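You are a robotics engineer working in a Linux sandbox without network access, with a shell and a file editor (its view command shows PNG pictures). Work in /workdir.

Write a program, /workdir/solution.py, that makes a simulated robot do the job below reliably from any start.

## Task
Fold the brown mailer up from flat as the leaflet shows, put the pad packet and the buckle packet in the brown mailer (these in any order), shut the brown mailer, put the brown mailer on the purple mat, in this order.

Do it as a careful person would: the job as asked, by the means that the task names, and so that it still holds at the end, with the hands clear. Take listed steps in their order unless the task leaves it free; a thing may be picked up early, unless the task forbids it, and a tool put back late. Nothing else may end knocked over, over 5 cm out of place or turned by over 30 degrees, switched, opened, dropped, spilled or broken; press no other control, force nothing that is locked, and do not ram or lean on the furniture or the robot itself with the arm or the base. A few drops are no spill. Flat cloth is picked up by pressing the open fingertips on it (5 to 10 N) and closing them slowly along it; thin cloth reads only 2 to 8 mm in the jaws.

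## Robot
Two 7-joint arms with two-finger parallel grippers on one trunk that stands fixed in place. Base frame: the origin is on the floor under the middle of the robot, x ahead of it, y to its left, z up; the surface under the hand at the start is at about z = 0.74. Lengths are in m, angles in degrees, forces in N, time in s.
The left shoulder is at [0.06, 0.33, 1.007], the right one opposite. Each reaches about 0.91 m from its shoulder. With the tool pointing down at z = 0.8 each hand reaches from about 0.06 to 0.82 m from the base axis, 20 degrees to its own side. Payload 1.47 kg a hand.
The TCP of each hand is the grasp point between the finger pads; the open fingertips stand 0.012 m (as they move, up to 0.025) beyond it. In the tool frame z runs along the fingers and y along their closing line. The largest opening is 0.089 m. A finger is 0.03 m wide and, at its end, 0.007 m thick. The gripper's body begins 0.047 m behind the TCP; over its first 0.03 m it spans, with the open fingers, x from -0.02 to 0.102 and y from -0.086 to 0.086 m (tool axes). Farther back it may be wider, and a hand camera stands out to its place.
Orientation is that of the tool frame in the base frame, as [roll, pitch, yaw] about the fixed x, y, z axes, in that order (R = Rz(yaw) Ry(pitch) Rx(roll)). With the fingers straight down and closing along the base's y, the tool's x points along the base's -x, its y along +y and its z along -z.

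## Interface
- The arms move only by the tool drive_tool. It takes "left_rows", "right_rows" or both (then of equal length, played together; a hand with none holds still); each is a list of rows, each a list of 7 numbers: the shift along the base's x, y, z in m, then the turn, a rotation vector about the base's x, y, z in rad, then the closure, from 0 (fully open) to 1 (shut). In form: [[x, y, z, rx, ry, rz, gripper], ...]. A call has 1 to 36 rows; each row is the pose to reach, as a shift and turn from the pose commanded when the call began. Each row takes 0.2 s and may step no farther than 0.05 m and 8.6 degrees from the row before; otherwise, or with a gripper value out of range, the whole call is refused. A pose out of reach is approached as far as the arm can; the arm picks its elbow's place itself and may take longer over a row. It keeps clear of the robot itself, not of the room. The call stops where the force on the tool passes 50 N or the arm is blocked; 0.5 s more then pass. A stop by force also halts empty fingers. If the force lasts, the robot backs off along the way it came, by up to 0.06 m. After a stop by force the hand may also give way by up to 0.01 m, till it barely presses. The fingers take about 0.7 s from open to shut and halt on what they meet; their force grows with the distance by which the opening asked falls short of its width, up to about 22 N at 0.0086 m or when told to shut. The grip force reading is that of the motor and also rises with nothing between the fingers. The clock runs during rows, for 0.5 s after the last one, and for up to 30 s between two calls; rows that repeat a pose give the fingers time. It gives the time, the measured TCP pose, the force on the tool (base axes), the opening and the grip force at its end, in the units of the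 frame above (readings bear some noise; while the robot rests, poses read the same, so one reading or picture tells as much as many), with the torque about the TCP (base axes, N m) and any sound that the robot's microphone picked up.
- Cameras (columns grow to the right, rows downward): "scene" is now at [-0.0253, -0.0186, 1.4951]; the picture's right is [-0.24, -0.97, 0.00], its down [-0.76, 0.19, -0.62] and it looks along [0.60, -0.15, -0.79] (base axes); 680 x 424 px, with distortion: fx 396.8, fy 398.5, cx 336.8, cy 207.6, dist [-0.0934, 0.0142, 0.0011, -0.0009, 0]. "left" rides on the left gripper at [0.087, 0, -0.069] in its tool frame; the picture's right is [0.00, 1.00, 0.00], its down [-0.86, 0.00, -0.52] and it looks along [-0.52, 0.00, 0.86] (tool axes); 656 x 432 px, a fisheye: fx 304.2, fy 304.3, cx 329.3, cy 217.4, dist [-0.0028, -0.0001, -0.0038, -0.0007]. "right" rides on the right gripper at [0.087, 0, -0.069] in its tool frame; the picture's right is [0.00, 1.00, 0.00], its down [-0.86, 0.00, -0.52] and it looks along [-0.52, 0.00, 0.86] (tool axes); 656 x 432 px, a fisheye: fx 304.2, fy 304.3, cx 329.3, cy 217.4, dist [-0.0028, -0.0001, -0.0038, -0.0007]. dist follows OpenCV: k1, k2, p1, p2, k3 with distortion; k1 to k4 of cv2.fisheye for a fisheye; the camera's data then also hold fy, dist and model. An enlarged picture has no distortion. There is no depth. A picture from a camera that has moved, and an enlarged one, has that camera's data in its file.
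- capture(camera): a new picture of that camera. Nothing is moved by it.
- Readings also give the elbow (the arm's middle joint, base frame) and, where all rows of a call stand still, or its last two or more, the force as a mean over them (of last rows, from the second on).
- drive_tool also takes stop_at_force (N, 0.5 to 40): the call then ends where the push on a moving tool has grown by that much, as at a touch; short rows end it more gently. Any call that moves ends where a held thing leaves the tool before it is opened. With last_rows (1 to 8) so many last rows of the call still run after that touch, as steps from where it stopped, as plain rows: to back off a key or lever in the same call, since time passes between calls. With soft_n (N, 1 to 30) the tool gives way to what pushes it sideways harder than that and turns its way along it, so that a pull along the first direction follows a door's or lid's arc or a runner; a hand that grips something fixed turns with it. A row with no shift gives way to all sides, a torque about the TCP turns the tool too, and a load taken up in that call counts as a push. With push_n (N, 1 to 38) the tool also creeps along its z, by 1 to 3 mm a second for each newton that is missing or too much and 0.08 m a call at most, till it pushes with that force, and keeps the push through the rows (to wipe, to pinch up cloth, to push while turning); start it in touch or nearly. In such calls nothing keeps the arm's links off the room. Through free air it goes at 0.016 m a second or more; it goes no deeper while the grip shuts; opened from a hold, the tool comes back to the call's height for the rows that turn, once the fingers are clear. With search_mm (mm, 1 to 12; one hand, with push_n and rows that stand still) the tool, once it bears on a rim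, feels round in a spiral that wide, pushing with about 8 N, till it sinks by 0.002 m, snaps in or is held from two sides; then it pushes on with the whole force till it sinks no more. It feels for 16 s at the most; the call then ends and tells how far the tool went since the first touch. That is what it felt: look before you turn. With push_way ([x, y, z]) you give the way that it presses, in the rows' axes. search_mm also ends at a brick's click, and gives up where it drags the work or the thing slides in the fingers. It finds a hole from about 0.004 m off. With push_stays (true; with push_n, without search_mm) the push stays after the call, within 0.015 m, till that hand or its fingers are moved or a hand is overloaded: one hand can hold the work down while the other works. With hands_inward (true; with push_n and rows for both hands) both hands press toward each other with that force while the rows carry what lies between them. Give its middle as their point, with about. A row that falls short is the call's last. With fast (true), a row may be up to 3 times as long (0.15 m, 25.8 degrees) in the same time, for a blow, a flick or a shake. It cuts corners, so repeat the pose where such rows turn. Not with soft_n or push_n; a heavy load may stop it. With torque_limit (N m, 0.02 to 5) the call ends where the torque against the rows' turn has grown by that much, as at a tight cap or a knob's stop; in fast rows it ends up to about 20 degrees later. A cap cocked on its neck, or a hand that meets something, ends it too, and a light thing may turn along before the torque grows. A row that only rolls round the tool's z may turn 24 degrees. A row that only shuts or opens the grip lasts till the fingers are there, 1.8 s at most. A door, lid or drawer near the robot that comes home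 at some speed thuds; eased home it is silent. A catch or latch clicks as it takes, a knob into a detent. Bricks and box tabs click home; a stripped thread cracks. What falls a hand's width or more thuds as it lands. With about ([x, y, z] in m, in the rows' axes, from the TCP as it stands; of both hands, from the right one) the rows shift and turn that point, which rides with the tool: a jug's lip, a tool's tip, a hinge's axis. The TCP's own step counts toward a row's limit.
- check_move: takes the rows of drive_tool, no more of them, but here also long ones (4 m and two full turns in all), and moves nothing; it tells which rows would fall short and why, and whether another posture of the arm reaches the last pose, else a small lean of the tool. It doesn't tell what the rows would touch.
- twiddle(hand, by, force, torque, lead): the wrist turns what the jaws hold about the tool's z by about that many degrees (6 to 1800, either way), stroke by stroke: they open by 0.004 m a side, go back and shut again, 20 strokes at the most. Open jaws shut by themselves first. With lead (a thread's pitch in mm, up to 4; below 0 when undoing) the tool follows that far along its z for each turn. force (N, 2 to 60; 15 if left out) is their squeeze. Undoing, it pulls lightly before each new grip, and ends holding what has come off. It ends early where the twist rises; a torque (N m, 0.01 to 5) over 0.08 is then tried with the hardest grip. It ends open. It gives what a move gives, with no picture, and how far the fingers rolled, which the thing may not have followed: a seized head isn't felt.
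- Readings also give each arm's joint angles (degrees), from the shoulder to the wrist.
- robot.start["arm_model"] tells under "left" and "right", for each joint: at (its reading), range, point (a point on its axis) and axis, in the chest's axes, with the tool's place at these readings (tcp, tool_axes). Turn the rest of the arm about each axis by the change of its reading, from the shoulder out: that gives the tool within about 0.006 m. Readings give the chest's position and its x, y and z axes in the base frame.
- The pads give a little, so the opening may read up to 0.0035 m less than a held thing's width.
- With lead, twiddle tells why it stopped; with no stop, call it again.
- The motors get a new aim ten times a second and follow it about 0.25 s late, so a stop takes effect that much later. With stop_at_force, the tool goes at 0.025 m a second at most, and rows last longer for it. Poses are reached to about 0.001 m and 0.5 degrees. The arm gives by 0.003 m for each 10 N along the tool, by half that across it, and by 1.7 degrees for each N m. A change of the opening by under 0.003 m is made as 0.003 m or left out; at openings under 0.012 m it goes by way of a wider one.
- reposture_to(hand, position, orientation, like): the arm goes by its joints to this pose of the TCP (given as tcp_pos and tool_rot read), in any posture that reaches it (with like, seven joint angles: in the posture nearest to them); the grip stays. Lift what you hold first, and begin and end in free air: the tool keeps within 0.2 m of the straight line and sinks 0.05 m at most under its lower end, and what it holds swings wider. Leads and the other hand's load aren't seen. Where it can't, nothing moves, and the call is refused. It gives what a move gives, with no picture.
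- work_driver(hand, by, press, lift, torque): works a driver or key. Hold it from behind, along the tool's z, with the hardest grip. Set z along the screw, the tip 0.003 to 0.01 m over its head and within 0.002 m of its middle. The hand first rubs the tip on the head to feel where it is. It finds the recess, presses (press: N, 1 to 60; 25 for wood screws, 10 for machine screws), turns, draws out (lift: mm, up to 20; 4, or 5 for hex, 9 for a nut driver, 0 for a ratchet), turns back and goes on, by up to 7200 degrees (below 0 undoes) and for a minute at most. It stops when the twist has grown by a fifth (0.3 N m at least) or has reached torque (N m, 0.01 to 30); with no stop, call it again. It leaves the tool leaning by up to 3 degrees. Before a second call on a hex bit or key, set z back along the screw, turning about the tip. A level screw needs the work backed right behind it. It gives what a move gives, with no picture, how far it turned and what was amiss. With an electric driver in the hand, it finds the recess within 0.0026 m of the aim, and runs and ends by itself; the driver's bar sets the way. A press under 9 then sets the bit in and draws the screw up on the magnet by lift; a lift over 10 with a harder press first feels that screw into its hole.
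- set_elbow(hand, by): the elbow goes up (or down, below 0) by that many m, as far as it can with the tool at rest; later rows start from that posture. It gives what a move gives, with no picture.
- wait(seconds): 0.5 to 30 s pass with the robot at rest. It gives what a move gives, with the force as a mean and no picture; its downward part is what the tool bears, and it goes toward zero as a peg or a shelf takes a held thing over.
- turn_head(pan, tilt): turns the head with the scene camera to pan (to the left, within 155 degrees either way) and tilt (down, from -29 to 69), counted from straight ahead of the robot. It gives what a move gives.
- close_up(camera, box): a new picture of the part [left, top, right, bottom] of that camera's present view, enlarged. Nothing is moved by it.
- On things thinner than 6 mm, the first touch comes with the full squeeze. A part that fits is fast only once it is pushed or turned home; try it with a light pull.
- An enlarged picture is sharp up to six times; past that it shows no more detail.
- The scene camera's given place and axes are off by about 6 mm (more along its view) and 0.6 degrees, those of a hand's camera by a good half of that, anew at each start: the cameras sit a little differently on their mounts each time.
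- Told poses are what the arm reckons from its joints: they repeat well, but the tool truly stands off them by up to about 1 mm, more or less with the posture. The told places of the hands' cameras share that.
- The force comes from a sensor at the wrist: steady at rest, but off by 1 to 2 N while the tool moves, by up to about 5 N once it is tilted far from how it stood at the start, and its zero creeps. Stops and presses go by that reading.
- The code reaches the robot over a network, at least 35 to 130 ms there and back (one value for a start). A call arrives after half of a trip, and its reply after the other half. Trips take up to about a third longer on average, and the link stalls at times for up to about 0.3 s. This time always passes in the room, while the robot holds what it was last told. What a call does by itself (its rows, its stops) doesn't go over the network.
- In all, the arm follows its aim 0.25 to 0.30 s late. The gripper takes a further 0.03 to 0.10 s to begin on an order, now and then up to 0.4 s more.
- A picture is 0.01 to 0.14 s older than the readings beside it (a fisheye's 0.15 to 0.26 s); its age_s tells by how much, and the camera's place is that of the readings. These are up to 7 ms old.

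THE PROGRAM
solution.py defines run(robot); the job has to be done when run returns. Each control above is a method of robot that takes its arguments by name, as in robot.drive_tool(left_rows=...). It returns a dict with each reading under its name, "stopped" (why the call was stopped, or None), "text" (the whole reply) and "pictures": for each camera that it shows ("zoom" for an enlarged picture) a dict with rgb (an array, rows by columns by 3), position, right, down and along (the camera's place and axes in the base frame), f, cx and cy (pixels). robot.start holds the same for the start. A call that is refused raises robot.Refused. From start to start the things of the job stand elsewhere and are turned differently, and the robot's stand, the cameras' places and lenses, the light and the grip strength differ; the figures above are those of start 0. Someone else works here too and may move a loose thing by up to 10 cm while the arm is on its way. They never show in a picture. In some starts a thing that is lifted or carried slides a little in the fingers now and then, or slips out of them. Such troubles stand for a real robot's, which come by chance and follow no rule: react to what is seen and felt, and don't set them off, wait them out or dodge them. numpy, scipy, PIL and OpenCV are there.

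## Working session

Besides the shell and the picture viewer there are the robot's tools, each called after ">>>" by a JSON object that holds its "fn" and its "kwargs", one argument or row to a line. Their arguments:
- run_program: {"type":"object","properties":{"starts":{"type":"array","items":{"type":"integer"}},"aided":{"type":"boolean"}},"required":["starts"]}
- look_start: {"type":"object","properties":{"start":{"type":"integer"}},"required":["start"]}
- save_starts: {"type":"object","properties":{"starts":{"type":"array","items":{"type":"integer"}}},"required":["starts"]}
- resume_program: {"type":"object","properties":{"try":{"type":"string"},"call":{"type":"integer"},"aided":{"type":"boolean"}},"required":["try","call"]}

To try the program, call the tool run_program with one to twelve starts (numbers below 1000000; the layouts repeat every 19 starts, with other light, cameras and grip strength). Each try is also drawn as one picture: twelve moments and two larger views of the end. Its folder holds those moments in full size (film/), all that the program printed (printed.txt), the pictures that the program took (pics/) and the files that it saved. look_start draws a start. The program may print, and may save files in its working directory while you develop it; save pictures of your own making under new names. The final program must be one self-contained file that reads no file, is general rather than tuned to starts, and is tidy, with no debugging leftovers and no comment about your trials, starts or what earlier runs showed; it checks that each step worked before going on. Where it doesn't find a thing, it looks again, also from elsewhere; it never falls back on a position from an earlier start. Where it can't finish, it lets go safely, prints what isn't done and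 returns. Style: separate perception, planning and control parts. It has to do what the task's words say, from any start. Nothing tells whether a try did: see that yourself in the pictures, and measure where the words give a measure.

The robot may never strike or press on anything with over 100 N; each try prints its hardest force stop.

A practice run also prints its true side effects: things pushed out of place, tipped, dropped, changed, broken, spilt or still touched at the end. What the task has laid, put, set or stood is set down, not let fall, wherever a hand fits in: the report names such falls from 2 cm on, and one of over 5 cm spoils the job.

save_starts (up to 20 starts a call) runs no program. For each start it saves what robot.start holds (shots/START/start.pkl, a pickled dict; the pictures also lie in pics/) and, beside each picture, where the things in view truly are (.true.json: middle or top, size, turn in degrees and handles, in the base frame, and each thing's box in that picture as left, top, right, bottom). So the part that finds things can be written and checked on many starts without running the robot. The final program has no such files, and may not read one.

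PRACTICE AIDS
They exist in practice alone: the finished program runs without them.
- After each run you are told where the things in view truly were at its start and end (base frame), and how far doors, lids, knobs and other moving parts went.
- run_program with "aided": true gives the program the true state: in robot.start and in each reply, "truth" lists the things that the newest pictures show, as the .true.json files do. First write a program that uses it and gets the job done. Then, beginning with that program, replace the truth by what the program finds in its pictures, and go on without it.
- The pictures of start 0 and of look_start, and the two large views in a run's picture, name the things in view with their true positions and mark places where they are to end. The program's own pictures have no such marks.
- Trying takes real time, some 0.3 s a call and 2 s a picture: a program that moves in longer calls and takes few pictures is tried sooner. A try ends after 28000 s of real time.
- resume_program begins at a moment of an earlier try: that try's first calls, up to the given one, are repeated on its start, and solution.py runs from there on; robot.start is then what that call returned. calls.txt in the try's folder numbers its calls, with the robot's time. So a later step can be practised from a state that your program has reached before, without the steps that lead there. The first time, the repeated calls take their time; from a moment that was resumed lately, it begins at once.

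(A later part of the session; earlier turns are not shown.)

```bash
cd /workdir && cat src/b_perception.py
```

```text
# ================================================================================================
# Perception
# ================================================================================================

CARD_WARMTH = 0.77  # log(red / blue) of the card less that of the table
CLEAR_EDGES = 0.55
MOUNT_SPREAD = {"scene": (6, 6, 10, 0.6, 0.6, 0.6), "left": (4, 4, 5, 0.4, 0.4, 0.4),
                "right": (4, 4, 5, 0.4, 0.4, 0.4)}


def tints(rgb):
    """Warmth and greenness of an image: log ratios that light and shade leave alone."""
    red, green, blue = np.moveaxis(np.log(rgb.astype(np.float32) + 4), -1, 0)
    return red - blue, green - (red + blue) / 2


def packet_colours(warmth, green):
    """Where each packet's colour shows, given tints less those of the table."""
    return {"pad": (warmth < -0.35) & (green < 0.2), "buckle": (green > 0.15) & (warmth > -0.1)}


def sample(image, pixels, outside=0.0):
    return ndimage.map_coordinates(image, [pixels[..., 1], pixels[..., 0]], order=1, cval=outside)


def disc(radius):
    return cv2.getStructuringElement(cv2.MORPH_ELLIPSE, (2 * radius + 1,) * 2)


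def blobs(mask):
    """Connected parts of a mask, largest first."""
    labels, count = ndimage.label(mask)
    areas = np.bincount(labels.ravel(), minlength=count + 1)[1:]
    return [labels == index + 1 for index in np.argsort(-areas)[:20]]


class View:
    """A picture with its camera. `mount` corrects the camera's told place and axes."""

    def __init__(self, picture, camera, mount):
        self.picture, self.camera, self.rgb = picture, camera, picture["rgb"]
        self.told_eye = to_bench(picture["position"])
        self.told_axes = np.array([picture[k] for k in ("right", "down", "along")]) @ BENCH_AXES
        self.warmth, self.green = tints(cv2.GaussianBlur(self.rgb.astype(np.float32), (0, 0), 0.7))
        self.remount(mount)

    def remount(self, mount):
        self.eye = self.told_eye + mount[:3] @ self.told_axes
        self.axes = turn(mount[3:], 1) @ self.told_axes

    def project(self, points):
        lens = self.picture
        x, y, z = np.moveaxis((points - self.eye) @ self.axes.T, -1, 0)
        if lens.get("model") == "fisheye":
            radius = np.hypot(x, y) + 1e-9
            angle = np.minimum(np.arctan2(radius, z), 1.5)
            scale = angle * np.polyval([*lens["dist"][::-1], 1], angle ** 2) / radius
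            u, v = x * scale, y * scale
        else:
            u, v = x / np.maximum(z, 1), y / np.maximum(z, 1)
            if lens.get("dist") is not None:
                k1, k2, p1, p2, k3 = lens["dist"]
                r2 = u * u + v * v
                scale = np.polyval([k3, k2, k1, 1], r2)
                u, v = (u * scale + 2 * p1 * u * v + p2 * (r2 + 2 * u * u),
                        v * scale + 2 * p2 * u * v + p1 * (r2 + 2 * v * v))
        return np.stack([lens["f"] * u + lens["cx"],
                         lens.get("fy", lens["f"]) * v + lens["cy"]], -1)

    def onto_table(self, points):
        """Where the lines of sight through the points meet the table."""
        rays = points - self.eye
        return self.eye - rays * self.eye[2] / rays[..., 2:]

    def colours_at(self, points):
        pixels = self.project(points).astype(np.float32)
        return cv2.remap(self.rgb.astype(np.float32), pixels, None, cv2.INTER_LINEAR)


class CardModel:
    """Points along the panels' edges, and the means to draw and to see through the card."""

    def __init__(self, spacing=5):
        self.outlines = [np.array(panel.outline, float) for panel in PANELS.values()]
        self.labels = np.full((600, 600), -1, np.int16)
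        for index, outline in enumerate(self.outlines):
            cv2.fillPoly(self.labels, [np.int32(np.round(outline + 300))], index)
        rows = []
        for index, outline in enumerate(self.outlines):
            sense = np.sign(cv2.contourArea(np.float32(outline), oriented=True))
            for start, end in zip(outline, np.roll(outline, -1, axis=0)):
                count = max(1, round(np.linalg.norm(end - start) / spacing))
                along = unit(end - start)
                for share in (np.arange(count) + 0.5) / count:
                    rows.append([index, *(start + share * (end - start)), HALF_CARD, *along, 0,
                                 sense * along[1], -sense * along[0], 0])
        rows = np.array(rows)
        self.panel = rows[:, 0].astype(int)
        self.point, self.along, self.outward = rows[:, 1:4], rows[:, 4:7], rows[:, 7:]
        names = list(PANELS)
        parent = np.array([names.index(p.parent) if p.parent else -2 for p in PANELS.values()])
        beside = self.label_at(self.point + 2 * self.outward)
        self.is_cut = (beside < 0) | ((parent[self.panel] != beside)
                                      & (parent[beside] != self.panel))

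    def label_at(self, points):
        cells = np.clip(np.round(points[..., :2] + 300), 0, 599).astype(int)
        return self.labels[cells[..., 1], cells[..., 0]]

    def edges(self, mailer):
        """Edge points on the bench with their tangents, outward ways and panel normals."""
        axes, shift = (part[self.panel] for part in mailer.transforms())
        point, along, outward = (np.einsum("nij,nj->ni", axes, vectors)
                                 for vectors in (self.point, self.along, self.outward))
        return point + shift, along, outward, axes[:, :, 2]

    def silhouette(self, mailer, project, shape):
        mask = np.zeros(shape, np.uint8)
        for outline, axes, shift in zip(self.outlines, *mailer.transforms()):
            flat = np.c_[outline, np.zeros(len(outline))]
            faces = project(np.array([flat, flat + 2 * HALF_CARD * Z]) @ axes.T + shift)
            faces = np.int32(np.round(faces * 16))
            following = np.roll(faces, -1, axis=1)
            rims = np.stack([faces[0], following[0], following[1], faces[1]], 1)
            for polygon in (*faces, *rims):
                cv2.fillPoly(mask, [polygon], 1, shift=4)
        return mask

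    def hidden(self, mailer, points, eye):
        """Which points have some panel between themselves and the eye."""
        covered = np.zeros(len(points), bool)
        for index, (axes, shift) in enumerate(zip(*mailer.transforms())):
            start, ray = (points - shift) @ axes, unit(eye - points) @ axes
            reach = (HALF_CARD - start[:, 2]) / (ray[:, 2] + 1e-9)
            covered |= (reach > 1) & (self.label_at(start + reach[:, None] * ray) == index)
        return covered


CARD = CardModel()


class Plan:
    """The bench seen from above, sorted by colour into table, card, mat and other things."""

    CELL, LOW, HIGH = 2, np.array([-760, 120]), np.array([760, 1100])

    def __init__(self, view):
        self.view = view
        x, y = np.meshgrid(*(np.arange(a, b, self.CELL) for a, b in zip(self.LOW, self.HIGH)))
        self.points = np.stack([x, y, np.zeros_like(x)], -1).astype(float)
        rgb = cv2.GaussianBlur(view.colours_at(self.points), (0, 0), 1)
        self.light = rgb.mean(-1)
        lit = self.light > 20
        warmth, green = tints(rgb)
        middle = (abs(x) < 450) & (abs(y - 580) < 200) & lit
        bluest = middle & (warmth < np.percentile(warmth[middle], 40))
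        self.warmth, self.green = (tint - np.median(tint[bluest]) for tint in (warmth, green))
        self.bare = lit & (abs(self.warmth + 0.05) < 0.25) & (abs(self.green) < 0.1)
        parts = blobs(ndimage.binary_opening(self.bare, disc(3)))
        top = np.any([part for part in parts if (part & middle).sum() > 0.05 * middle.sum()], 0)
        self.corners = np.percentile(self.points[top][:, :2], (0.5, 99.5), axis=0)
        self.table = ((self.points[..., :2] > self.corners[0] + 6)
                      & (self.points[..., :2] < self.corners[1] - 6)).all(-1)
        self.card = self.table & (self.warmth > CARD_WARMTH - 0.2) & (abs(self.green) < 0.15)
        self.pale = self.table & ~self.card & (self.warmth > 0.15) & (abs(self.green) < 0.1)

    def centre_of(self, mask):
        return self.points[mask].mean(0)

    def mat(self):
        """The purple mat's place, or None."""
        purple = self.table & (self.green < -0.18) & (abs(self.warmth - 0.33) < 0.25)
        for blob in blobs(ndimage.binary_opening(ndimage.binary_closing(purple, disc(4))))[:2]:
            centre, size, yaw = cv2.minAreaRect(np.float32(self.points[blob][:, :2]))
            if size[0] < size[1]:
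                size, yaw = size[::-1], yaw + 90
            if np.abs(np.subtract(size, MAT_SIZE)).max() < 20:
                return Place(*centre, wrap(yaw, 180))
        return None

    def free_depth(self, left, right):
        """How far ahead the table is clear of the leaflet's stand, between two values of x."""
        x, y, _ = self.points[self.leaflet()].T
        return y[(x > left) & (x < right)].min(initial=self.corners[1, 1])

    def leaflet(self):
        """The large pale thing that stands at the back of the table."""
        back = self.points[..., 1] > self.corners[1, 1] - 40
        mask = np.zeros_like(back)
        for blob in blobs(ndimage.binary_opening(self.pale, disc(4))):
            if blob.sum() * self.CELL ** 2 > 8000 and (blob & back).any():
                mask |= blob
        return ndimage.binary_fill_holes(mask)

    def packets(self):
        """Rough centres of the packets in sight, by name. Glare can turn a packet's top white."""
        colours = packet_colours(self.warmth, self.green)
        ground = cv2.medianBlur(np.uint8(self.light), 91)
        white = self.pale & (self.light > 1.3 * ground)
        marks = self.table & (colours["pad"] | colours["buckle"] | white)
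        marks &= ~ndimage.binary_dilation(self.leaflet(), disc(5))
        patches = [blob for blob in blobs(ndimage.binary_closing(marks, disc(5)))
                   if 900 < blob.sum() * self.CELL ** 2 < 9000]
        found = {}
        for name, colour in colours.items():
            counts = [(patch & colour).sum() for patch in patches]
            if max(counts, default=0) > 12:
                found[name] = self.centre_of(patches.pop(np.argmax(counts)))
        for name, patch in zip([name for name in colours if name not in found], patches):
            found[name] = self.centre_of(patch)
        return found

    def mailer(self, guess, yaws):
        """The mailer, folded as guessed, wherever and however turned its outline fits best."""
        gain = np.float32(self.card) - self.bare
        reach, best = 150, (-np.inf, None)
        for yaw in yaws:
            trial = Mailer(guess.place._replace(yaw=yaw), guess.folds)
            mask = CARD.silhouette(
                trial, lambda p: (self.view.onto_table(p) - guess.place.origin)[..., :2]
                / self.CELL + reach, (2 * reach + 1,) * 2)
            template = 2 * np.float32(mask) - cv2.dilate(mask, disc(10))
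            score = cv2.filter2D(gain, -1, template, borderType=cv2.BORDER_CONSTANT)
            if score.max() > best[0]:
                x, y, _ = self.points.reshape(-1, 3)[score.argmax()]
                best = score.max(), Mailer(Place(x, y, yaw), guess.folds)
        return best[1]


def match_outline(view, mailer, reach):
    """Pair points of the expected silhouette with card-to-table edges within `reach` pixels.

    Gives the edge points' numbers, the face of the card that each is on, the edges' normals and
    pixels, and how many points were looked for.
    """
    fine = 3
    height, width = view.warmth.shape
    mask = CARD.silhouette(mailer, lambda p: view.project(p) * fine, (height * fine, width * fine))
    point, along, _, normal = CARD.edges(mailer)
    middle = view.project(point)
    tangent = unit(view.project(point + along) - middle + 1e-9)
    lift = view.project(point + HALF_CARD * normal) - middle
    number = np.tile(np.arange(len(point)), 2)
    tangent = np.r_[tangent, -tangent]
    across = tangent[:, ::-1] * (1, -1)
    face = np.sign((lift[number] * across).sum(1))
    pixel = middle[number] + face[:, None] * lift[number]
    probes = sample(mask, (pixel + np.reshape([-4, 1.2, 5], (3, 1, 1)) * across) * fine)
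    keep = (probes[0] == 1) & (probes[1:] == 0).all(0)
    keep &= ((pixel > reach + 6) & (pixel < np.array([width, height]) - reach - 6)).all(1)
    number, face, pixel, across, tangent = (a[keep] for a in (number, face, pixel, across, tangent))

    offsets = np.arange(-reach - 5, reach + 6)
    lines = pixel[:, None] + offsets[:, None] * across[:, None]
    profile = np.mean([sample(view.warmth, lines + k * tangent[:, None]) for k in (-2, 0, 2)], 0)
    fall = -ndimage.gaussian_filter1d(profile, 1, order=1)
    rows, peak = np.arange(len(pixel)), fall[:, 5:-5].argmax(1) + 5
    before, top, after = (fall[rows, peak + k] for k in (-1, 0, 1))
    shift = offsets[peak] + (after - before) / np.maximum(2 * (2 * top - before - after), 1e-6)
    step = np.mean([profile[rows, peak - k] - profile[rows, peak + k] for k in (3, 4, 5)], 0)
    found = (step > 0.75 * CARD_WARMTH) & (top >= np.maximum(before, after))
    pixel = pixel + shift[:, None] * across
    return (number[found], face[found], across[found], pixel[found]), len(found)


def outline_errors(view, edges, match):
    point, _, _, normal = edges
    number, face, across, pixel = match
    on_face = point[number] + HALF_CARD * face[:, None] * normal[number]
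    return ((view.project(on_face) - pixel) * across).sum(1)


def fit_mailer(views, guess, slack, mounts=None, reaches=(12, 6, 3)):
    """Fit the mailer's place and folds to its silhouette in the views.

    `slack` tells how far each crease may stray from the guess. Camera `mounts`, if given, are
    fitted too and updated. Gives the mailer and the share of its outline that was seen.
    """
    names, cameras = list(slack), list(mounts or ())
    prior = np.r_[guess.place, [guess.folds.get(n, 0) for n in names], np.zeros(6 * len(cameras))]
    spread = np.concatenate([(20, 20, 10), list(slack.values()), *map(MOUNT_SPREAD.get, cameras)])
    first_mount = 3 + len(names)
    values = np.concatenate([prior[:first_mount], *(mounts[camera] for camera in cameras)])

    def unpack(values):
        for camera, mount in zip(cameras, values[first_mount:].reshape(-1, 6)):
            mounts[camera] = mount.copy()
        for view in views if cameras else ():
            view.remount(mounts[view.camera])
        return Mailer(Place(*values[:3]), {**guess.folds, **dict(zip(names, values[3:]))})

    def errors(values):
        edges = CARD.edges(unpack(values))
        return np.concatenate([outline_errors(v, edges, m) for v, m in zip(views, matches)])

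    def costs(values, tolerance):
        ratio = errors(values) / tolerance
        return np.r_[0.6 * tolerance * np.sign(ratio) * np.sqrt(np.log1p(ratio ** 2)),
                     (values - prior) / spread]

    for reach in reaches:
        mailer = unpack(values)
        matches, sought = zip(*(match_outline(view, mailer, reach) for view in views))
        values = least_squares(costs, values, args=(reach / 3,), x_scale=spread, max_nfev=8).x
    seen = np.sum(np.abs(errors(values)) < 1.5) / max(sum(sought), 1)
    return unpack(values), seen


def fit_packet(view, name, near, reach=30):
    """Fit the edges of a packet that lies level near a point. Gives its place and their clarity."""
    length, width, height = PACKET_SIZE[name]
    half = reach + length // 2 + height + 4
    u, v = np.meshgrid(*[np.arange(-half, half + 1.0)] * 2)
    patch = np.stack([u, v, np.full_like(u, height)], -1)

    def best_at(yaw):
        frame = Place(near[0], near[1], yaw)
        eye = frame.inward(view.eye)
        image = cv2.GaussianBlur(np.log(view.colours_at(frame.outward(patch)) + 10), (0, 0), 1)
        lines = []
        for axis, apart, run in ((0, width, length), (1, length, width)):
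            slope = ndimage.uniform_filter1d(np.gradient(image, axis=axis), 5, axis=1 - axis)
            edge = np.tanh(np.linalg.norm(slope, axis=-1) / 0.12)
            line = ndimage.uniform_filter1d(edge, run - 2, axis=1 - axis)
            for way in (1, -1):
                flank = max(0, (way * eye[1 - axis] - apart / 2) * height / eye[2])
                lines += [np.roll(line, -round(way * (apart / 2 + extra) + 0.1), axis)
                          for extra in (0, flank)]
        score = np.prod(lines, 0).clip(0) ** (1 / len(lines)) * (np.hypot(u, v) <= reach)
        x, y, _ = frame.outward(patch.reshape(-1, 3)[score.argmax()])
        return score.max(), Place(x, y, wrap(yaw, 180))

    rough = max(map(best_at, range(0, 180, 5)))[1]
    score, place = max(best_at(rough.yaw + change) for change in range(-3, 4))
    return place, score


class Evidence:
    """Weighs shapes of the mailer against a view, by its silhouette and its dark cut edges."""

    def __init__(self, view, mailer):
        self.view = view
        inside = self._silhouette(mailer)
        around = (cv2.dilate(inside, disc(45)) > inside) & (view.rgb.max(-1) > 70)
        table = around & (view.warmth <= np.median(view.warmth[around]))
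        warmth, green = (tint - np.median(tint[table]) for tint in (view.warmth, view.green))
        self.colours = {name: ndimage.binary_opening(mask, disc(2))
                        for name, mask in packet_colours(warmth, green).items()}
        self.card = warmth > CARD_WARMTH - 0.15
        self.bare = (warmth < 0.15) & ~ndimage.binary_dilation(self.colours["pad"], disc(8))
        light = cv2.GaussianBlur(np.log(view.rgb.astype(np.float32).mean(-1) + 4), (0, 0), 0.7)
        dark = cv2.morphologyEx(light, cv2.MORPH_BLACKHAT, disc(4))
        self.dashes = cv2.GaussianBlur(np.minimum(dark, 0.5), (0, 0), 1.5)

    def _silhouette(self, mailer):
        return CARD.silhouette(mailer, self.view.project, self.view.warmth.shape)

    def misfit(self, mailer):
        """The share of the silhouette that shows table, or that card spills over."""
        inside = self._silhouette(mailer)
        around = cv2.dilate(inside, disc(15)) > inside
        return (self.bare[inside > 0].sum() + self.card[around].sum()) / max(inside.sum(), 1)

    def score(self, mailer):
        inside = self._silhouette(mailer) > 0
        point, along, outward, _ = CARD.edges(mailer)
        facing = CARD.is_cut & ((outward * unit(self.view.eye - point)).sum(1) > 0.3)
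        facing[facing] = ~CARD.hidden(mailer, (point + 2 * outward)[facing], self.view.eye)
        dashes = np.mean([sample(self.dashes, self.view.project((point + k * along)[facing]))
                          for k in (-1.7, 0, 1.7)], 0)
        return ((int(self.card[inside].sum()) - int(self.bare[inside].sum())) / 400
                + (dashes - 0.08).sum())

    def holds(self, mailer, name):
        """Whether a packet shows in the tray's opening, and next to none of it on the rim."""
        corners = [(x, y, 58) for x, y in PANELS["floor"].outline]
        opening = np.zeros(self.card.shape, np.uint8)
        cv2.fillPoly(opening, [np.int32(self.view.project(mailer.place.outward(corners)))], 1)
        inside, beside = (self.colours[name][part].sum()
                          for part in (opening > 0, cv2.dilate(opening, disc(12)) > opening))
        return inside > max(0.005 * opening.sum(), 10 * beside)


class Eyes:
    """Takes the pictures and keeps track of the mailer and of the cameras' true mounts."""

    HEAD_POSES = ((0, 52), (20, 58), (-20, 58), (0, 44))

    def __init__(self, robot):
        self.robot = robot
        self.mounts = {camera: np.zeros(6) for camera in MOUNT_SPREAD}
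        self.mailer = Mailer(Place(0, 500, 0), {})
        self.plan = self.evidence = None

    def view(self, camera):
        picture = self.robot.capture(camera=camera)["pictures"][camera]
        return View(picture, camera, self.mounts[camera])

    def zoom(self, points, margin=45):
        """An enlarged scene view of the points."""
        scene = self.plan.view
        pixels = scene.project(np.concatenate([points + margin * way for way in (X, -X, Y, -Y)]))
        size = np.array(scene.rgb.shape[1::-1])
        half = size / 2 * min(1, (np.ptp(pixels, axis=0) / size).max())
        middle = np.clip((pixels.min(0) + pixels.max(0)) / 2, half, size - half)
        box = np.r_[middle - half, middle + half].round().astype(int).tolist()
        picture = self.robot.close_up(camera="scene", box=box)["pictures"]["zoom"]
        return View(picture, "scene", self.mounts["scene"])

    def survey(self):
        self.plan = Plan(self.view("scene"))
        return self.plan

    def search(self, finder):
        """Apply a finder to the bench's plan, turning the head until it gives something."""
        found = finder(self.survey())
        if found is None:
            for pan, tilt in self.HEAD_POSES[1:]:
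                self.robot.turn_head(pan=pan, tilt=tilt)
                found = finder(self.survey())
                if found is not None:
                    break
            self.face_bench()
            self.survey()
        return found

    def face_bench(self):
        pan, tilt = self.HEAD_POSES[0]
        self.robot.turn_head(pan=pan, tilt=tilt)

    def _slack(self):
        return {name: 1 if abs(angle) < 5 else 15 if "ear" in name else 4
                for name, angle in self.mailer.folds.items()}

    def find_mailer(self, plan):
        """Look for the mailer all over the bench. Gives its place, or None."""
        rough = plan.mailer(self.mailer, range(-180, 180, 6))
        rough = plan.mailer(rough, rough.place.yaw + np.arange(-8, 9, 2))
        fitted, _ = fit_mailer([plan.view], rough, self._slack(), reaches=(5, 3))
        if Evidence(plan.view, fitted).misfit(fitted) > 0.3:
            return None
        self.mailer = Mailer(fitted.place, self.mailer.folds)
        return fitted.place

    def inspect(self):
        """Take a close look at where the mailer is thought to be."""
        corners = [(x, y, 0) for x in (-170, 170) for y in (-80, 150)]
        points = np.r_[CARD.edges(self.mailer)[0], self.mailer.place.outward(corners)]
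        self.evidence = Evidence(self.zoom(points), self.mailer)

    def track(self):
        """Refine the mailer's place from the last close look. Tells whether it was there."""
        fitted, seen = fit_mailer([self.evidence.view], self.mailer, self._slack())
        if seen < 0.2 or self.evidence.misfit(fitted) > 0.05:
            return False
        self.mailer = Mailer(fitted.place, self.mailer.folds)
        return True

    def assume(self, folds):
        self.mailer = self.mailer.folded(folds)

    def read(self, options, cameras=()):
        """Choose among named sets of folds by the last close look and by any further cameras."""
        looks = [self.evidence] + [Evidence(self.view(camera), self.mailer) for camera in cameras]
        choice = max(options, key=lambda key: sum(look.score(self.mailer.folded(options[key]))
                                                  for look in looks))
        self.assume(options[choice])
        return choice

    def read_fold(self, name, low, high, step, cameras=()):
        return self.read({angle: {name: angle} for angle in range(low, high + 1, step)}, cameras)

    def calibrate(self, hand_views):
        """Find how the cameras truly sit, from their views of the flat blank."""
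        self.inspect()
        self.mailer, seen = fit_mailer([self.evidence.view, *hand_views], self.mailer, {},
                                       self.mounts, reaches=(30, 16, 8, 4, 3))
        return seen > 0.4
```

```bash
cd /workdir && cat dev/wrap.py && cat dev/hook.py && cat sum.sh log.sh mv.sh && cat dev/col2.py && ls runs | tail -20
```

```text
# ---------------- dev wrapper ----------------
import pickle as _pk, time as _t, traceback as _tb, sys as _sys
CFG=dict(stop=None,verbose=1,resume=None,tries=4,truth=False,hook=None)
def log(*a):
    with open('log.txt','a') as f: print(*a,file=f)
TN={'front wall':'front','back wall':'back','lid':'lid','tuck flap':'tuck'}
for _w in ('left','right'):
    TN.update({f'{_w} outer wall':f'{_w} wall',f'{_w} wall top':f'{_w} crest',f'{_w} inner wall':f'{_w} liner',f'{_w} lid wing':f'{_w} wing',f'{_w} front ear':f'{_w} front ear',f'{_w} back ear':f'{_w} back ear'})
def short(n): return ''.join(w[0] for w in n.split()).upper()+('g' if 'wing' in n else '') if ' ' in n else n[:4]
def v3(v): return ','.join('%.1f'%a for a in v)
def tplace(t):
    p=to_bench(t.get('centre',t.get('top'))); return Place(p[0],p[1],wrap(t['yaw']+90))
def true_mailer(T):
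    if 'brown mailer' not in T: return None
    c=tplace(T['brown mailer']); folds={v:T['brown mailer '+k]['now'] for k,v in TN.items() if 'brown mailer '+k in T}
    ax=[T['brown mailer '+k]['axis'] for k in ('front wall','back wall','left outer wall','right outer wall','lid','tuck flap') if 'brown mailer '+k in T]
    yaw=c.yaw+np.mean([0]+[wrap(azimuth(a)-c.yaw,90) for a in ax])
    piv={'front wall':(0,-51.5,0),'back wall':(0,51.5,0),'left outer wall':(-88.2,0,0),'right outer wall':(88.2,0,0)}
    o=np.mean([c.origin]+[to_bench(T['brown mailer '+k]['pivot'])-turn(Z,yaw)@v for k,v in piv.items() if 'brown mailer '+k in T],0)
    return Mailer(Place(o[0],o[1],yaw),folds)
class Spy:
    def __init__(s,r): s.r=r; s.n=0; s.start=r.start; s.Refused=r.Refused; s.T={t['name']:t for t in r.start.get('truth') or []}; s.all=dict(s.T); s.seen={}; s.time=0; s.job=None
    def __getattr__(s,name):
        def f(**k):
            r=getattr(s.r,name)(**k); s.n+=1; s.time=r.get('time',s.time)
            if r.get('truth'): s.T={t['name']:t for t in r['truth']}; s.all.update(s.T)
            ex=[l[:170] for l in r['text'].split('\n') if not l.startswith(('left_','right_','chest','head','truth','time','right j','left j','stops so'))]
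            if name in('drive_tool','reposture_to','wait'):
                o=''; m=true_mailer(s.T)
                if m:
                    ch={n:a for n,a in m.folds.items() if abs(a-s.seen.get(n,0))>1.5}; s.seen.update(ch)
                    o=' '.join('%s=%.0f'%(short(n),a) for n,a in ch.items())
                    if not m.place.near(s.seen.get('P',BENCH),1.5,.7): s.seen['P']=m.place; o+=' box '+v3(m.place)
                    if s.T['brown mailer']['tilt']>1: o+=' tilt %d'%s.T['brown mailer']['tilt']
                for n in ('pad packet','buckle packet','purple mat'):
                    if n in s.T and not tplace(s.T[n]).near(s.seen.get(n,BENCH),2,3): s.seen[n]=tplace(s.T[n]); o+=' %s %s z%.0f t%s'%(n[:3],v3(s.seen[n]),to_bench(s.T[n].get('centre',s.T[n].get('top')))[2],s.T[n].get('tilt'))
                hs=[h for h in HAND.values() if h+'_rows' in k or k.get('hand')==h]
                fr=_sys._getframe(1); names=[]
                while fr:
                    if fr.f_code.co_name not in('move','follow','<lambda>','run','attempt','f','<module>','both'): names.append(fr.f_code.co_name)
                    if fr.f_code.co_name=='attempt': break
                    fr=fr.f_back
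                with open('moves.txt','a') as fo: print('#%d'%s.n,'<'.join(names[:2]),' '.join('%s %s g%.1f F%s J%s'%(h[0],v3(s.job.arms.frame.inward(to_bench(r[h+'_tcp_pos'])+fingertip_length(r[h+'_finger_gap']*1000)*(BENCH_AXES.T@Rotation.from_euler('xyz',r[h+'_tool_rot'],degrees=True).as_matrix()[:,2]))),r[h+'_finger_gap']*1000,v3(np.array(r[h+'_ft_force'])@BENCH_AXES),','.join('%.0f'%a for a in r[h+'_joint angles'])) for h in hs),'|',o,file=fo)
                if ex and not (names[0]=='lift' and 'left the tool' in ex[0]): log('  #%d'%s.n,names[:2],ex)
            return r
        return f
def run(robot):
    spy=Spy(robot); job=Job(spy); spy.job=job; E=job.eyes; t0=_t.time()
    def dump(tag,**k): _pk.dump(dict(place=tuple(E.mailer.place),folds=E.mailer.folds,mounts=E.mounts,T=spy.T,all=spy.all,step=job.steps[0][0],**k),open('%03d_%s.pkl'%(spy.n,tag),'wb'))
    def after(name,fn):
        old=getattr(E,name)
        def f(*a,**k): r=old(*a,**k); fn(r,*a); return r
        setattr(E,name,f)
    def err(tag):
        m=true_mailer(spy.T); p=E.mailer.place
        log('  #%d %s'%(spy.n,tag),'err '+v3((p.x-m.place.x,p.y-m.place.y,wrap(p.yaw-m.place.yaw))) if m else v3(p))
    after('view',lambda v,*a:dump(v.camera,pic=v.picture)); after('zoom',lambda v,*a:dump('zoom',pic=v.picture))
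    after('find_mailer',lambda r,*a:err('find %s'%(r and v3(r)))); after('calibrate',lambda r,*a:err('calib %s'%r))
    oldtrack=E.track
    def track(*a):
        r=oldtrack(*a); err(('track' if r else 'TRACK FAIL')+' %.3f'%E.evidence.misfit(E.mailer)); return r
    E.track=track
    oldread=E.read
    def read(options,*a):
        c=oldread(options,*a); m=true_mailer(spy.all)
        log('  #%d read'%spy.n,c,{short(n):round(m.folds.get(n,999)) for n in options[c]} if m else list(options[c])[0])
        if CFG['truth']:
            c=min(options,key=lambda k:sum(abs(a-m.folds.get(n,a))*(.1 if 'ear' in n else 1) for n,a in options[k].items())+1e-3*(k!=c)); E.assume(options[c])
        return c
    E.read=read
    oldfit=fit_packet
    def fitp(view,name,*a,**k):
        p,c=oldfit(view,name,*a,**k); t=spy.T.get(name+' packet'); t=t and tplace(t)
        log('  #%d packet %s %s %.2f'%(spy.n,name,view.camera,c),'err '+v3((p.x-t.x,p.y-t.y,wrap(p.yaw-t.yaw,180))) if t else v3(p)); return p,c
    globals()['fit_packet']=fitp
    oldinit=Hitch.__init__
    def hinit(s,*a): oldinit(s,*a); log('  #%d HITCH'%spy.n,*a)
    Hitch.__init__=hinit
    try:
        if CFG['resume']:
            R=CFG['resume']; E.mailer=Mailer(Place(*R['place']),R['folds']); E.mounts={k:np.array(v) for k,v in R['mounts'].items()}; job.route=E.mailer.place.outward(BLANK_CENTRE)[None]
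            job.arms.frame=E.mailer.place; job.arms.aims={s:Pose(a,np.array(b),g) for s,(a,b,g) in R['aims'].items()}
            job.holds={k:globals()[v] for k,v in R.get('holds',[R['holder']] if R.get('holder') else [])}; job.steps=job.steps[[w for w,_ in job.steps].index(R['what']):]; E.survey(); job.shapes=R.get('shapes',job.shapes); job.free_depth=R.get('depth',666)
        if CFG['hook']: CFG['hook'](job,spy)
        while job.steps:
            what,step=job.steps[0]
            with open('states.txt','a') as f: print(repr(dict(n=spy.n,what=what,shapes=job.shapes,depth=float(job.free_depth or 0),place=[float(v) for v in E.mailer.place],folds={k:float(v) for k,v in E.mailer.folds.items()},mounts={k:v.tolist() for k,v in E.mounts.items()},aims={s:(p.tip.tolist(),p.axes.tolist(),p.gap) for s,p in job.arms.aims.items()},holds=[(sd,[k for k,v in globals().items() if v is h][0]) for sd,h in job.holds.items()])),file=f)
            if what==CFG['stop']: break
            log('#%d t=%.0f real=%.0f %s'%(spy.n,spy.time,_t.time()-t0,what))
            job.attempt(step,CFG['tries']); job.steps.pop(0)
        log('#%d t=%.0f real=%.0f END'%(spy.n,spy.time,_t.time()-t0))
    except GiveUp as e: log('GIVEUP',e)
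    except Exception: log(' | '.join(l.strip()[-110:] for l in _tb.format_exc().split('\n')[3:] if l.strip().startswith('File') or not l.startswith(' ')))
def _hook(job,spy):
    A=job.arms
    def ov(tag):
        m=true_mailer(spy.all); ax,sh=(p[list(PANELS).index('right wing')] for p in m.transforms())
        q=A._measured(RIGHT,A.gap(RIGHT)); y=q.axes[:,1]*np.sign(q.axes[1,1]); o=[]
        for k in (-12,12):
            e=(q.tip+y*q.gap/2+k*q.axes[:,0]-sh)@ax; o.append('x%.0f under %.1f in %.1f'%(e[0],-e[2],-(e[:2]-(77,203))@unit(np.array([17,48.]))))
        log(tag,o,'F',v3(A.force(RIGHT)),'b %.1f l %.1f w %.1f'%(m.folds['back'],m.folds['lid'],m.folds['right wing']))
    def crack(side,peel):
        A.follow(side,[peel.hover(50),peel.hover(8)]); A.tare(side); inset=.9*peel.push
        A.follow(side,peel.meet(inset),step=8); ov('meet')
        inset+=np.clip((peel.push+1-A.force(side)@peel.flap.flat)/1.5,-2,4)
        b=peel.bite(inset)
        A.follow(side,b[:9]); ov('top'); A.follow(side,b[11:]); ov('bite')
        A.follow(side,[peel.at(inset,a) for a in (2,4,7,10)]); ov('10')
        A.wait(2); ov('wait')
        A.follow(side,[peel.at(inset+.5,a) for a in (12,14,16)]); ov('16')
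        A.wait(2); ov('wait')
        A.follow(side,[peel.at(inset+1.5,a) for a in (18,20)]); ov('20')
        A.wait(1); ov('wait')
        for a in (22,24,26,28):
            A.follow(side,[peel.at(inset+2.5,a)]); ov(a)
        raise GiveUp('x')
    A.crack=crack
CFG['hook']=_hook
#!/bin/bash
for d in /workdir/runs/$1_*; do echo "== $(basename $d)"; ./log.sh $d | awk '/^#/{s=$0;next} /HITCH|FAIL|GIVEUP|File|out of reach|thud|stopped/{if(s!=""){print s;s=""}; print} END{print s}' | cut -c1-${2:-210}; done
#!/bin/bash
cd /workdir; d=${1:-$(ls -d runs/* | tail -1)}; cat $(find $d -name log.txt)
#!/bin/bash
# mv.sh run from to [noJ]
awk -v a=$2 -v b=$3 '{n=substr($1,2)+0} n>=a&&n<=b' /workdir/runs/$1/moves.txt | if [ -n "$4" ]; then cat; else sed 's/ J[-0-9,]*//g'; fi | cut -c1-260
import functools
for f in ('a_geometry','b_perception','c_planning','d_control'): exec(open(f'/workdir/src/{f}.py').read())
from scipy.spatial import ConvexHull
tip_len=fingertip_length
src=open('/workdir/dev/col.py').read()
exec(src[src.index('def samples'):src.index('SAM=')]); exec(src[src.index('@functools'):src.index('def clear')])
SAM=[samples(p.outline) for p in PANELS.values()]
def clear(q,folds,skip=()):
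    res=[]; Hd=hand(round(q.gap))
    for n,S,A,t in zip(PANELS,SAM,*Mailer(BENCH,folds).transforms()):
        p=((S@A.T+t)-q.tip)@q.axes
        for m,(v,E) in Hd.items():
            if n in skip and m[:3] in ('fin','rib'): continue
            res.append((round(float((p@E[:,:3].T+E[:,3]).max(1).min()-1.5),1),n,m))
    res+=[(round(float((v@q.axes.T+q.tip)[:,2].min()),1),'table',m) for m,(v,E) in Hd.items() if m[:3] not in('fin','rib')]
    return min(res)
TRAY={'front':90,'back':90,**{f'{w} {n}':90 for w in HAND.values() for n in ('wall','crest','liner','front ear','back ear')}}
052_start9
053_start9
054_start10
055_start0
055_start10
055_start8
055_start9
056_start10
057_start10
058_start10
059_start10
060_start1
060_start13
060_start17
060_start18
060_start3
060_start7
060_start8
060_start9
061_start3
```

```bash
cd /workdir && ./sum.sh 060 170; ./log.sh runs/061_start3; cat dev/col.py | head -50
```

```text
== 060_start1
#160 t=347 real=754 square the walls
  #169 HITCH the walls lean outward
#305 t=622 real=1299 shut the lid
  #313 ['shut'] ['left hand out of reach, approached as far as the arm can: row 6 (row 6: the arm is stretched; short by 0.011 m and 0.0 degrees)']
  #313 HITCH a pose is out of reach
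  #322 ['shut'] ['left hand out of reach, approached as far as the arm can: row 5 (row 5: the arm is stretched; short by 0.011 m and 0.0 degrees)']
  #322 HITCH a pose is out of reach
GIVEUP a pose is out of reach

== 060_start13
#0 t=0 real=0 lay the blank out
  #47 HITCH the blank does not slide
#102 t=244 real=593 fold the back wall up
  #136 HITCH the back wall does not stand
#198 t=465 real=1007 roll the left wall over
  #214 ['roll_side'] ['stopped in row 8 (left hand): the held thing left the tool; the commanded pose is now the measured one']
#276 t=604 real=1322 put the buckle packet in
  #289 ['set_down', 'pack'] ["stopped in row 3 (left hand): the force on the tool changed by as much as was asked; the commanded pose now lies on the row's line, as far a
  #295 TRACK FAIL 0.696 err -74.2,98.7,-18.3
  #297 HITCH the mailer is not where it was
  #310 ['set_down', 'pack'] ["stopped in row 10 (left hand): the force on the tool changed by as much as was asked; the commanded pose now lies on the row's line, as far 
  #316 TRACK FAIL 0.957 err -123.9,46.9,-33.6
  #318 HITCH the mailer is not where it was
GIVEUP the mailer is not where it was

== 060_start17
#62 t=117 real=274 fold the back wall up
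  #78 HITCH the pad lost the flap's edge
#246 t=477 real=990 put the buckle packet in
  #260 ['set_down', 'pack'] ["stopped in row 3 (left hand): the force on the tool changed by as much as was asked; the commanded pose now lies on the row's line, as far a
  #267 TRACK FAIL 0.691 err -70.5,94.8,-13.5
  #269 HITCH the mailer is not where it was
  #283 ['set_down', 'pack'] ["stopped in row 10 (left hand): the force on the tool changed by as much as was asked; the commanded pose now lies on the row's line, as far 
  #290 TRACK FAIL 0.949 err -121.5,48.0,-32.5
  #292 HITCH the mailer is not where it was
GIVEUP the mailer is not where it was

== 060_start18
#239 t=489 real=1094 put the pad packet in
  #251 ['set_down', 'pack'] ["stopped in row 4 (left hand): the force on the tool changed by as much as was asked; the commanded pose now lies on the row's line, as far a
  #257 TRACK FAIL 0.676 err -72.5,71.9,-46.7
  #259 HITCH the mailer is not where it was
  #272 ['set_down', 'pack'] ["stopped in row 5 (left hand): the force on the tool changed by as much as was asked; the commanded pose now lies on the row's line, as far a
  #278 TRACK FAIL 0.906 err -102.8,-4.7,-45.3
  #280 HITCH the mailer is not where it was
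GIVEUP the mailer is not where it was

== 060_start3
#62 t=120 real=305 fold the back wall up
  #78 HITCH the pad lost the flap's edge
  #99 HITCH the pad lost the flap's edge
GIVEUP the pad lost the flap's edge

== 060_start7
#226 t=473 real=976 put the pad packet in
  #232 HITCH the pad packet is not where it was
  #264 ['set_down', 'pack'] ["stopped in row 4 (left hand): the force on the tool changed by as much as was asked; the commanded pose now lies on the row's line, as far a
  #271 TRACK FAIL 0.689 err -78.0,72.0,-45.2
  #273 HITCH the mailer is not where it was
GIVEUP the mailer is not where it was

== 060_start8
#0 t=0 real=0 lay the blank out
  #29 HITCH it found no way there; nothing moved
#241 t=495 real=1006 put the buckle packet in
  #254 ['set_down', 'pack'] ["stopped in row 3 (left hand): the force on the tool changed by as much as was asked; the commanded pose now lies on the row's line, as far a
  #260 TRACK FAIL 0.682 err -69.2,96.9,-13.7
  #262 HITCH the mailer is not where it was
  #275 ['set_down', 'pack'] ["stopped in row 3 (left hand): the force on the tool changed by as much as was asked; the commanded pose now lies on the row's line, as far a
  #281 TRACK FAIL 0.890 err -106.3,61.9,-22.2
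  #283 HITCH the mailer is not where it was
GIVEUP the mailer is not where it was

== 060_start9
#216 t=442 real=1004 put the buckle packet in
  #229 ['set_down', 'pack'] ["stopped in row 3 (left hand): the force on the tool changed by as much as was asked; the commanded pose now lies on the row's line, as far a
  #235 TRACK FAIL 0.703 err -78.6,96.9,-14.9
  #237 HITCH the mailer is not where it was
  #250 ['set_down', 'pack'] ["stopped in row 3 (left hand): the force on the tool changed by as much as was asked; the commanded pose now lies on the row's line, as far a
  #256 TRACK FAIL 0.906 err -102.9,53.5,-26.8
  #258 HITCH the mailer is not where it was
GIVEUP the mailer is not where it was

#1 t=0 real=1 fold the back wall up
  #3 track 0.006 err 0.4,-1.6,0.2
  #9 track 0.005 err 0.3,-1.6,0.2
meet ['x85 under -0.8 in 1.3', 'x108 under -0.7 in 1.2'] F -0.2,5.2,1.4 b 0.0 l -0.0 w 0.0
top ['x84 under -0.9 in 2.1', 'x107 under -1.0 in 2.0'] F 0.5,4.3,0.1 b 9.6 l 8.0 w 0.6
bite ['x82 under 0.3 in 1.9', 'x105 under 0.6 in 1.6'] F 0.1,5.9,0.9 b 0.1 l 0.6 w 0.5
10 ['x82 under 0.3 in 2.2', 'x104 under 0.3 in 1.9'] F 1.3,4.5,0.6 b 6.8 l 5.5 w 0.5
wait ['x82 under 0.1 in 2.3', 'x104 under 0.1 in 2.0'] F 1.6,3.9,0.4 b 6.7 l 5.5 w 0.5
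16 ['x82 under -0.3 in 2.4', 'x105 under -0.5 in 2.1'] F 1.4,3.3,-0.5 b 10.4 l 8.3 w 0.5
wait ['x82 under -0.3 in 2.6', 'x105 under -0.4 in 2.3'] F 1.6,4.1,-0.2 b 10.5 l 8.3 w 0.5
20 ['x83 under -0.8 in 2.5', 'x105 under -0.9 in 2.1'] F 1.7,4.9,0.6 b 12.5 l 11.0 w 0.5
wait ['x83 under -0.5 in 2.6', 'x105 under -0.6 in 2.2'] F 1.7,4.9,0.5 b 12.6 l 11.0 w 0.5
22 ['x82 under -1.0 in 2.7', 'x105 under -1.3 in 2.3'] F 1.2,5.1,0.7 b 13.9 l 12.2 w 0.5
24 ['x83 under -1.1 in 2.5', 'x106 under -1.2 in 2.1'] F 1.4,4.3,0.5 b 15.3 l 12.9 w 0.5
26 ['x83 under -1.3 in 2.5', 'x105 under -1.6 in 2.2'] F 1.3,5.2,1.0 b 17.2 l 13.1 w 0.5
28 ['x83 under -2.1 in 2.9', 'x106 under -2.3 in 2.6'] F 1.2,4.9,0.6 b 19.0 l 13.1 w 0.5
GIVEUP x
exec(open('/workdir/dev/lib.py').read()); print=_print
exec(open('/workdir/dev/model.py').read()); exec(open('/workdir/dev/st.py').read())
import cv2
from scipy.spatial import ConvexHull
def samples(poly):
    poly=np.array(poly,float); pts=[a+(c-a)*t for a,c in zip(poly,np.roll(poly,-1,0)) for t in np.arange(0,1,3/np.linalg.norm(c-a))]
    lo,hi=poly.min(0),poly.max(0)
    pts+=[(x,y) for x in np.arange(lo[0],hi[0],5) for y in np.arange(lo[1],hi[1],5) if cv2.pointPolygonTest(poly.astype(np.float32),(float(x),float(y)),False)>0]
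    return np.c_[np.array(pts),np.full(len(pts),1.5)]
SAM={n:samples(v[3]) for n,v in PANELS.items()}
import functools
@functools.lru_cache(None)
def hand(gap):
    g=gap/2; d=tip_len(gap)-tip_len(0); out={}
    def loft(*secs): return np.array([(x,y,-s) for s,x0,x1,y0,y1 in secs for x in (x0,x1) for y in (y0,y1)],float)
    for k in (1,-1):
        out['fing%d'%k]=loft((0,-15,15,k*g,k*(g+6.5)),(40,-15,15,k*g,k*(g+8)))
        out['rib%d'%k]=loft((8,-6,6,k*g,k*(g+8)),(32,-6,6,k*g,k*(g+13)))
        out['link%d'%k]=loft((32,-9,9,k*g,k*(g+13)),(52,-13,13,k*g,k*(g+32)),(66,-13,13,k*g*.6,k*(g+34)),(80+d,-9,9,k*20,k*(48+g*.85)))
    out['shell']=loft((70+d,-18,18,-52,52),(102+d,-25,25,-51,51),(160+d,-36,36,-42,42))
    c=[(np.cos(a),np.sin(a)) for a in np.arange(12)*np.pi/6]
    out['cone']=np.array([(r*x,r*y,-s-d) for s,r in ((105,23),(150,38),(175,44),(300,46)) for x,y in c])
    out['cam']=loft((90+d,70,104,-17,17),(125+d,70,104,-17,17)); out['arm']=loft((110+d,70,90,-7,7),(150+d,25,45,-7,7))
    out['plug']=loft((105+d,-58,-25,-18,18),(145+d,-58,-25,-18,18))
    return {n:(v,np.unique(ConvexHull(v).equations.round(5),axis=0)) for n,v in out.items()}
def clear(q,angles,skip=()):
    T=place(angles); res=[]; Hd=hand(round(q.gap))
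    for n in PANELS:
        p=((SAM[n]@T[n][0].T+T[n][1])-q.p)@q.R
        for m,(v,E) in Hd.items():
            if n in skip and m[:3] in ('fin','rib'): continue
            res.append(((p@E[:,:3].T+E[:,3]).max(1).min()-1.5,n,m))
    res+=[((v@q.R.T+q.p)[:,2].min(),'table',m) for m,(v,E) in Hd.items() if m[:3] not in('fin','rib')]
    return min(res)
def apart(a,c):
    best=(1e9,)
    for m,(v,E) in hand(round(a.gap)).items():
        for n,(w,G) in hand(round(c.gap)).items():
            V=v@a.R.T+a.p; W=w@c.R.T+c.p; N=np.r_[E[:,:3]@a.R.T,-G[:,:3]@c.R.T,np.eye(3),-np.eye(3)]
            best=min(best,(((W@N.T).min(0)-(V@N.T).max(0)).max(),m,n))
    return best
def draw(items,fn='/workdir/pics/t.png',sc=1.1):
    rows=[]
    for u,v in ((X,Y),(X,Z),(Y,Z)):
        row=[]
        for angles,qs in items:
            im=np.full((300,380,3),255,np.uint8); o=np.array([190,170 if v is Y else 280])
            def px(p): return (np.c_[p@u,-(p@v)]*sc*.85+o).astype(np.int32)
            T=place(angles)
            for n,d in PANELS.items(): cv2.polylines(im,[px(np.c_[np.array(d[3]),np.full(len(d[3]),1.5)]@T[n][0].T+T[n][1])],True,(30,100,170),1,cv2.LINE_AA)
```

```bash
cd /workdir && ./mv.sh 060_start13 1 45 | cut -c1-200; ./log.sh runs/060_start13 | head -30
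```

```text
#1 repose<stand_aside l -430.0,349.7,250.2 g88.7 F-0.1,0.1,0.0 |  box 43.1,478.1,-80.2 pad -207.0,414.0,-10.0 z8 t0 buc -192.0,575.0,29.0 z8 t0 pur 450.0,520.0,0.0 z2 tNone
#2 repose<stand_aside r 430.2,349.4,250.1 g88.7 F0.1,0.1,0.3 | 
#8 repose<pick l -201.0,409.1,95.5 g88.7 F-0.1,-0.2,-0.1 | 
#9 pick l -201.6,409.2,40.0 g74.0 F-0.1,0.3,0.0 | 
#11 pick l -206.7,416.9,27.1 g74.0 F0.1,-0.1,0.1 | 
#12 pick l -207.1,417.3,5.7 g74.3 F-0.2,0.2,0.0 | 
#13 pick l -207.5,417.4,30.8 g47.2 F-0.2,0.1,-0.3 |  pad -206.0,418.0,-10.0 z36 t0
#14 park l -286.2,455.1,30.3 g47.2 F0.0,0.1,-0.6 |  pad -285.0,455.0,-10.0 z35 t0
#15 set_down<park l -287.0,454.6,5.7 g47.2 F-0.1,0.1,0.0 | 
#16 set_down<park l -283.3,453.9,90.0 g55.3 F-0.3,0.3,0.1 | 
#17 repose<stand_aside l -430.6,349.9,250.0 g55.3 F0.0,0.3,0.1 | 
#20 repose<pick l -187.9,568.3,94.8 g55.3 F0.0,0.0,0.1 | 
#21 pick l -188.3,568.8,39.9 g66.1 F-0.1,-0.1,0.0 | 
#23 pick l -196.5,576.6,27.4 g66.1 F-0.2,0.0,-0.1 | 
#24 pick l -196.8,576.7,5.4 g66.1 F0.0,0.1,0.1 | 
#25 pick l -197.0,576.4,30.0 g39.6 F-0.3,0.1,-0.3 |  buc -193.0,579.0,28.0 z34 t0
#26 park l -276.5,594.6,30.4 g39.6 F0.3,-0.1,-0.2 |  buc -272.0,597.0,28.0 z35 t0
#27 set_down<park l -276.9,594.9,6.2 g39.6 F-0.1,0.1,0.0 | 
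#28 set_down<park l -273.1,596.7,89.6 g47.2 F-0.1,0.2,-0.4 | 
#29 repose<drag l -71.9,627.9,100.4 g47.2 F0.1,0.2,0.1 | 
#30 repose<drag r 161.6,325.5,99.9 g88.7 F0.1,-0.1,0.0 | 
#32 drag<lay_out l -156.2,619.0,1.0 g0.0 F-0.1,0.4,0.1 r 57.3,371.9,2.4 g0.0 F-1.8,-1.0,5.2 |  box 0.0,505.0,-83.7
#33 drag<lay_out l -152.4,395.3,0.5 g0.0 F0.1,0.1,0.2 r 140.8,537.1,2.4 g0.0 F-1.8,-2.5,5.8 |  box 41.9,591.6,-73.2
#34 drag<lay_out l -167.7,378.4,39.9 g0.0 F0.2,-0.1,0.1 r 168.1,560.6,39.9 g0.0 F-0.2,0.1,0.3 |  box 54.1,593.2,-70.9
#36 drag<lay_out l -138.4,633.9,2.1 g0.0 F0.9,1.7,4.1 r 87.3,396.6,2.4 g0.0 F2.2,1.1,6.0 |  box -1.7,535.6,-72.6
#37 drag<lay_out l -166.2,404.3,0.4 g0.0 F-0.1,0.0,0.1 r 138.5,522.0,2.0 g0.0 F0.3,-3.7,7.0 |  box 9.2,591.0,-59.3
#38 drag<lay_out l -167.0,379.8,40.0 g0.0 F0.1,0.1,0.0 r 167.9,560.2,39.5 g0.0 F0.1,-0.4,0.0 |  box 20.6,591.0,-57.2
#40 drag<lay_out l -167.9,590.9,0.4 g0.0 F-0.8,0.6,0.2 r 103.0,415.1,2.4 g0.0 F2.2,1.6,6.0 |  box -18.2,515.4,-55.1
#41 drag<lay_out l -151.4,395.8,0.6 g0.0 F0.2,-0.2,0.3 r 150.5,544.3,2.3 g0.0 F-0.5,-2.3,6.9 |  box -0.6,545.4,-21.1
#42 drag<lay_out l -167.6,378.8,40.2 g0.0 F0.1,0.0,0.0 r 167.6,560.1,40.4 g0.0 F0.0,0.0,0.2 |  box 15.0,544.0,-15.0
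#44 drag<lay_out l -167.1,379.3,40.5 g0.0 F-0.3,0.0,-0.1 r 167.0,560.6,40.3 g0.0 F-0.2,0.0,0.6 |  box 5.4,527.4,-14.5
#0 t=0 real=0 lay the blank out
  #5 find 43.7,475.6,-79.9 err 0.5,-2.5,0.3
  #7 packet pad scene 0.78 err 5.5,-4.9,0.0
  #10 packet pad left 0.73 err -0.2,3.2,0.0
  #19 packet buckle scene 0.82 err 4.0,-6.5,0.0
  #22 packet buckle left 0.86 err -4.7,1.4,-1.0
  #31 find 44.9,474.3,-80.0 err 1.9,-3.9,0.2
  #35 find 54.0,591.4,-70.8 err -0.1,-1.8,0.1
  #39 find 21.8,588.9,-57.3 err 1.2,-2.1,-0.1
  #43 find 16.0,542.3,-14.9 err 1.1,-1.7,0.1
  #45 find 6.0,525.7,-14.6 err 0.6,-1.7,-0.1
  #47 find 1.2,507.1,-10.6 err 0.6,-1.9,0.4
  #47 HITCH the blank does not slide
  #56 find 1.7,507.0,-10.5 err 1.0,-2.4,0.4
  #59 find 1.0,507.1,-10.6 err 0.4,-1.9,0.3
  #61 find -1.8,500.1,-8.0 err 0.4,-1.7,-0.0
  #63 find -0.6,492.8,-5.1 err 0.2,-2.0,0.0
  #65 find 0.3,486.8,-3.0 err 0.1,-1.8,-0.1
  #77 calib True err 1.2,-0.7,-0.0
#77 t=189 real=455 fold the front wall up
  #79 track 0.003 err 1.0,-0.8,-0.0
  #85 track 0.003 err 1.0,-0.7,-0.1
  #102 read 93 {'fron': 88, 'LFE': -25, 'RFE': -25}
#102 t=244 real=593 fold the back wall up
  #104 track 0.007 err 1.0,-1.1,0.1
  #110 track 0.007 err 1.0,-0.9,0.1
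  #136 read 84 {'back': 82, 'LBE': -28, 'RBE': -28}
  #136 read 74 {'fron': 76}
  #136 HITCH the back wall does not stand
  #138 track 0.010 err 1.4,-0.8,-0.1
```

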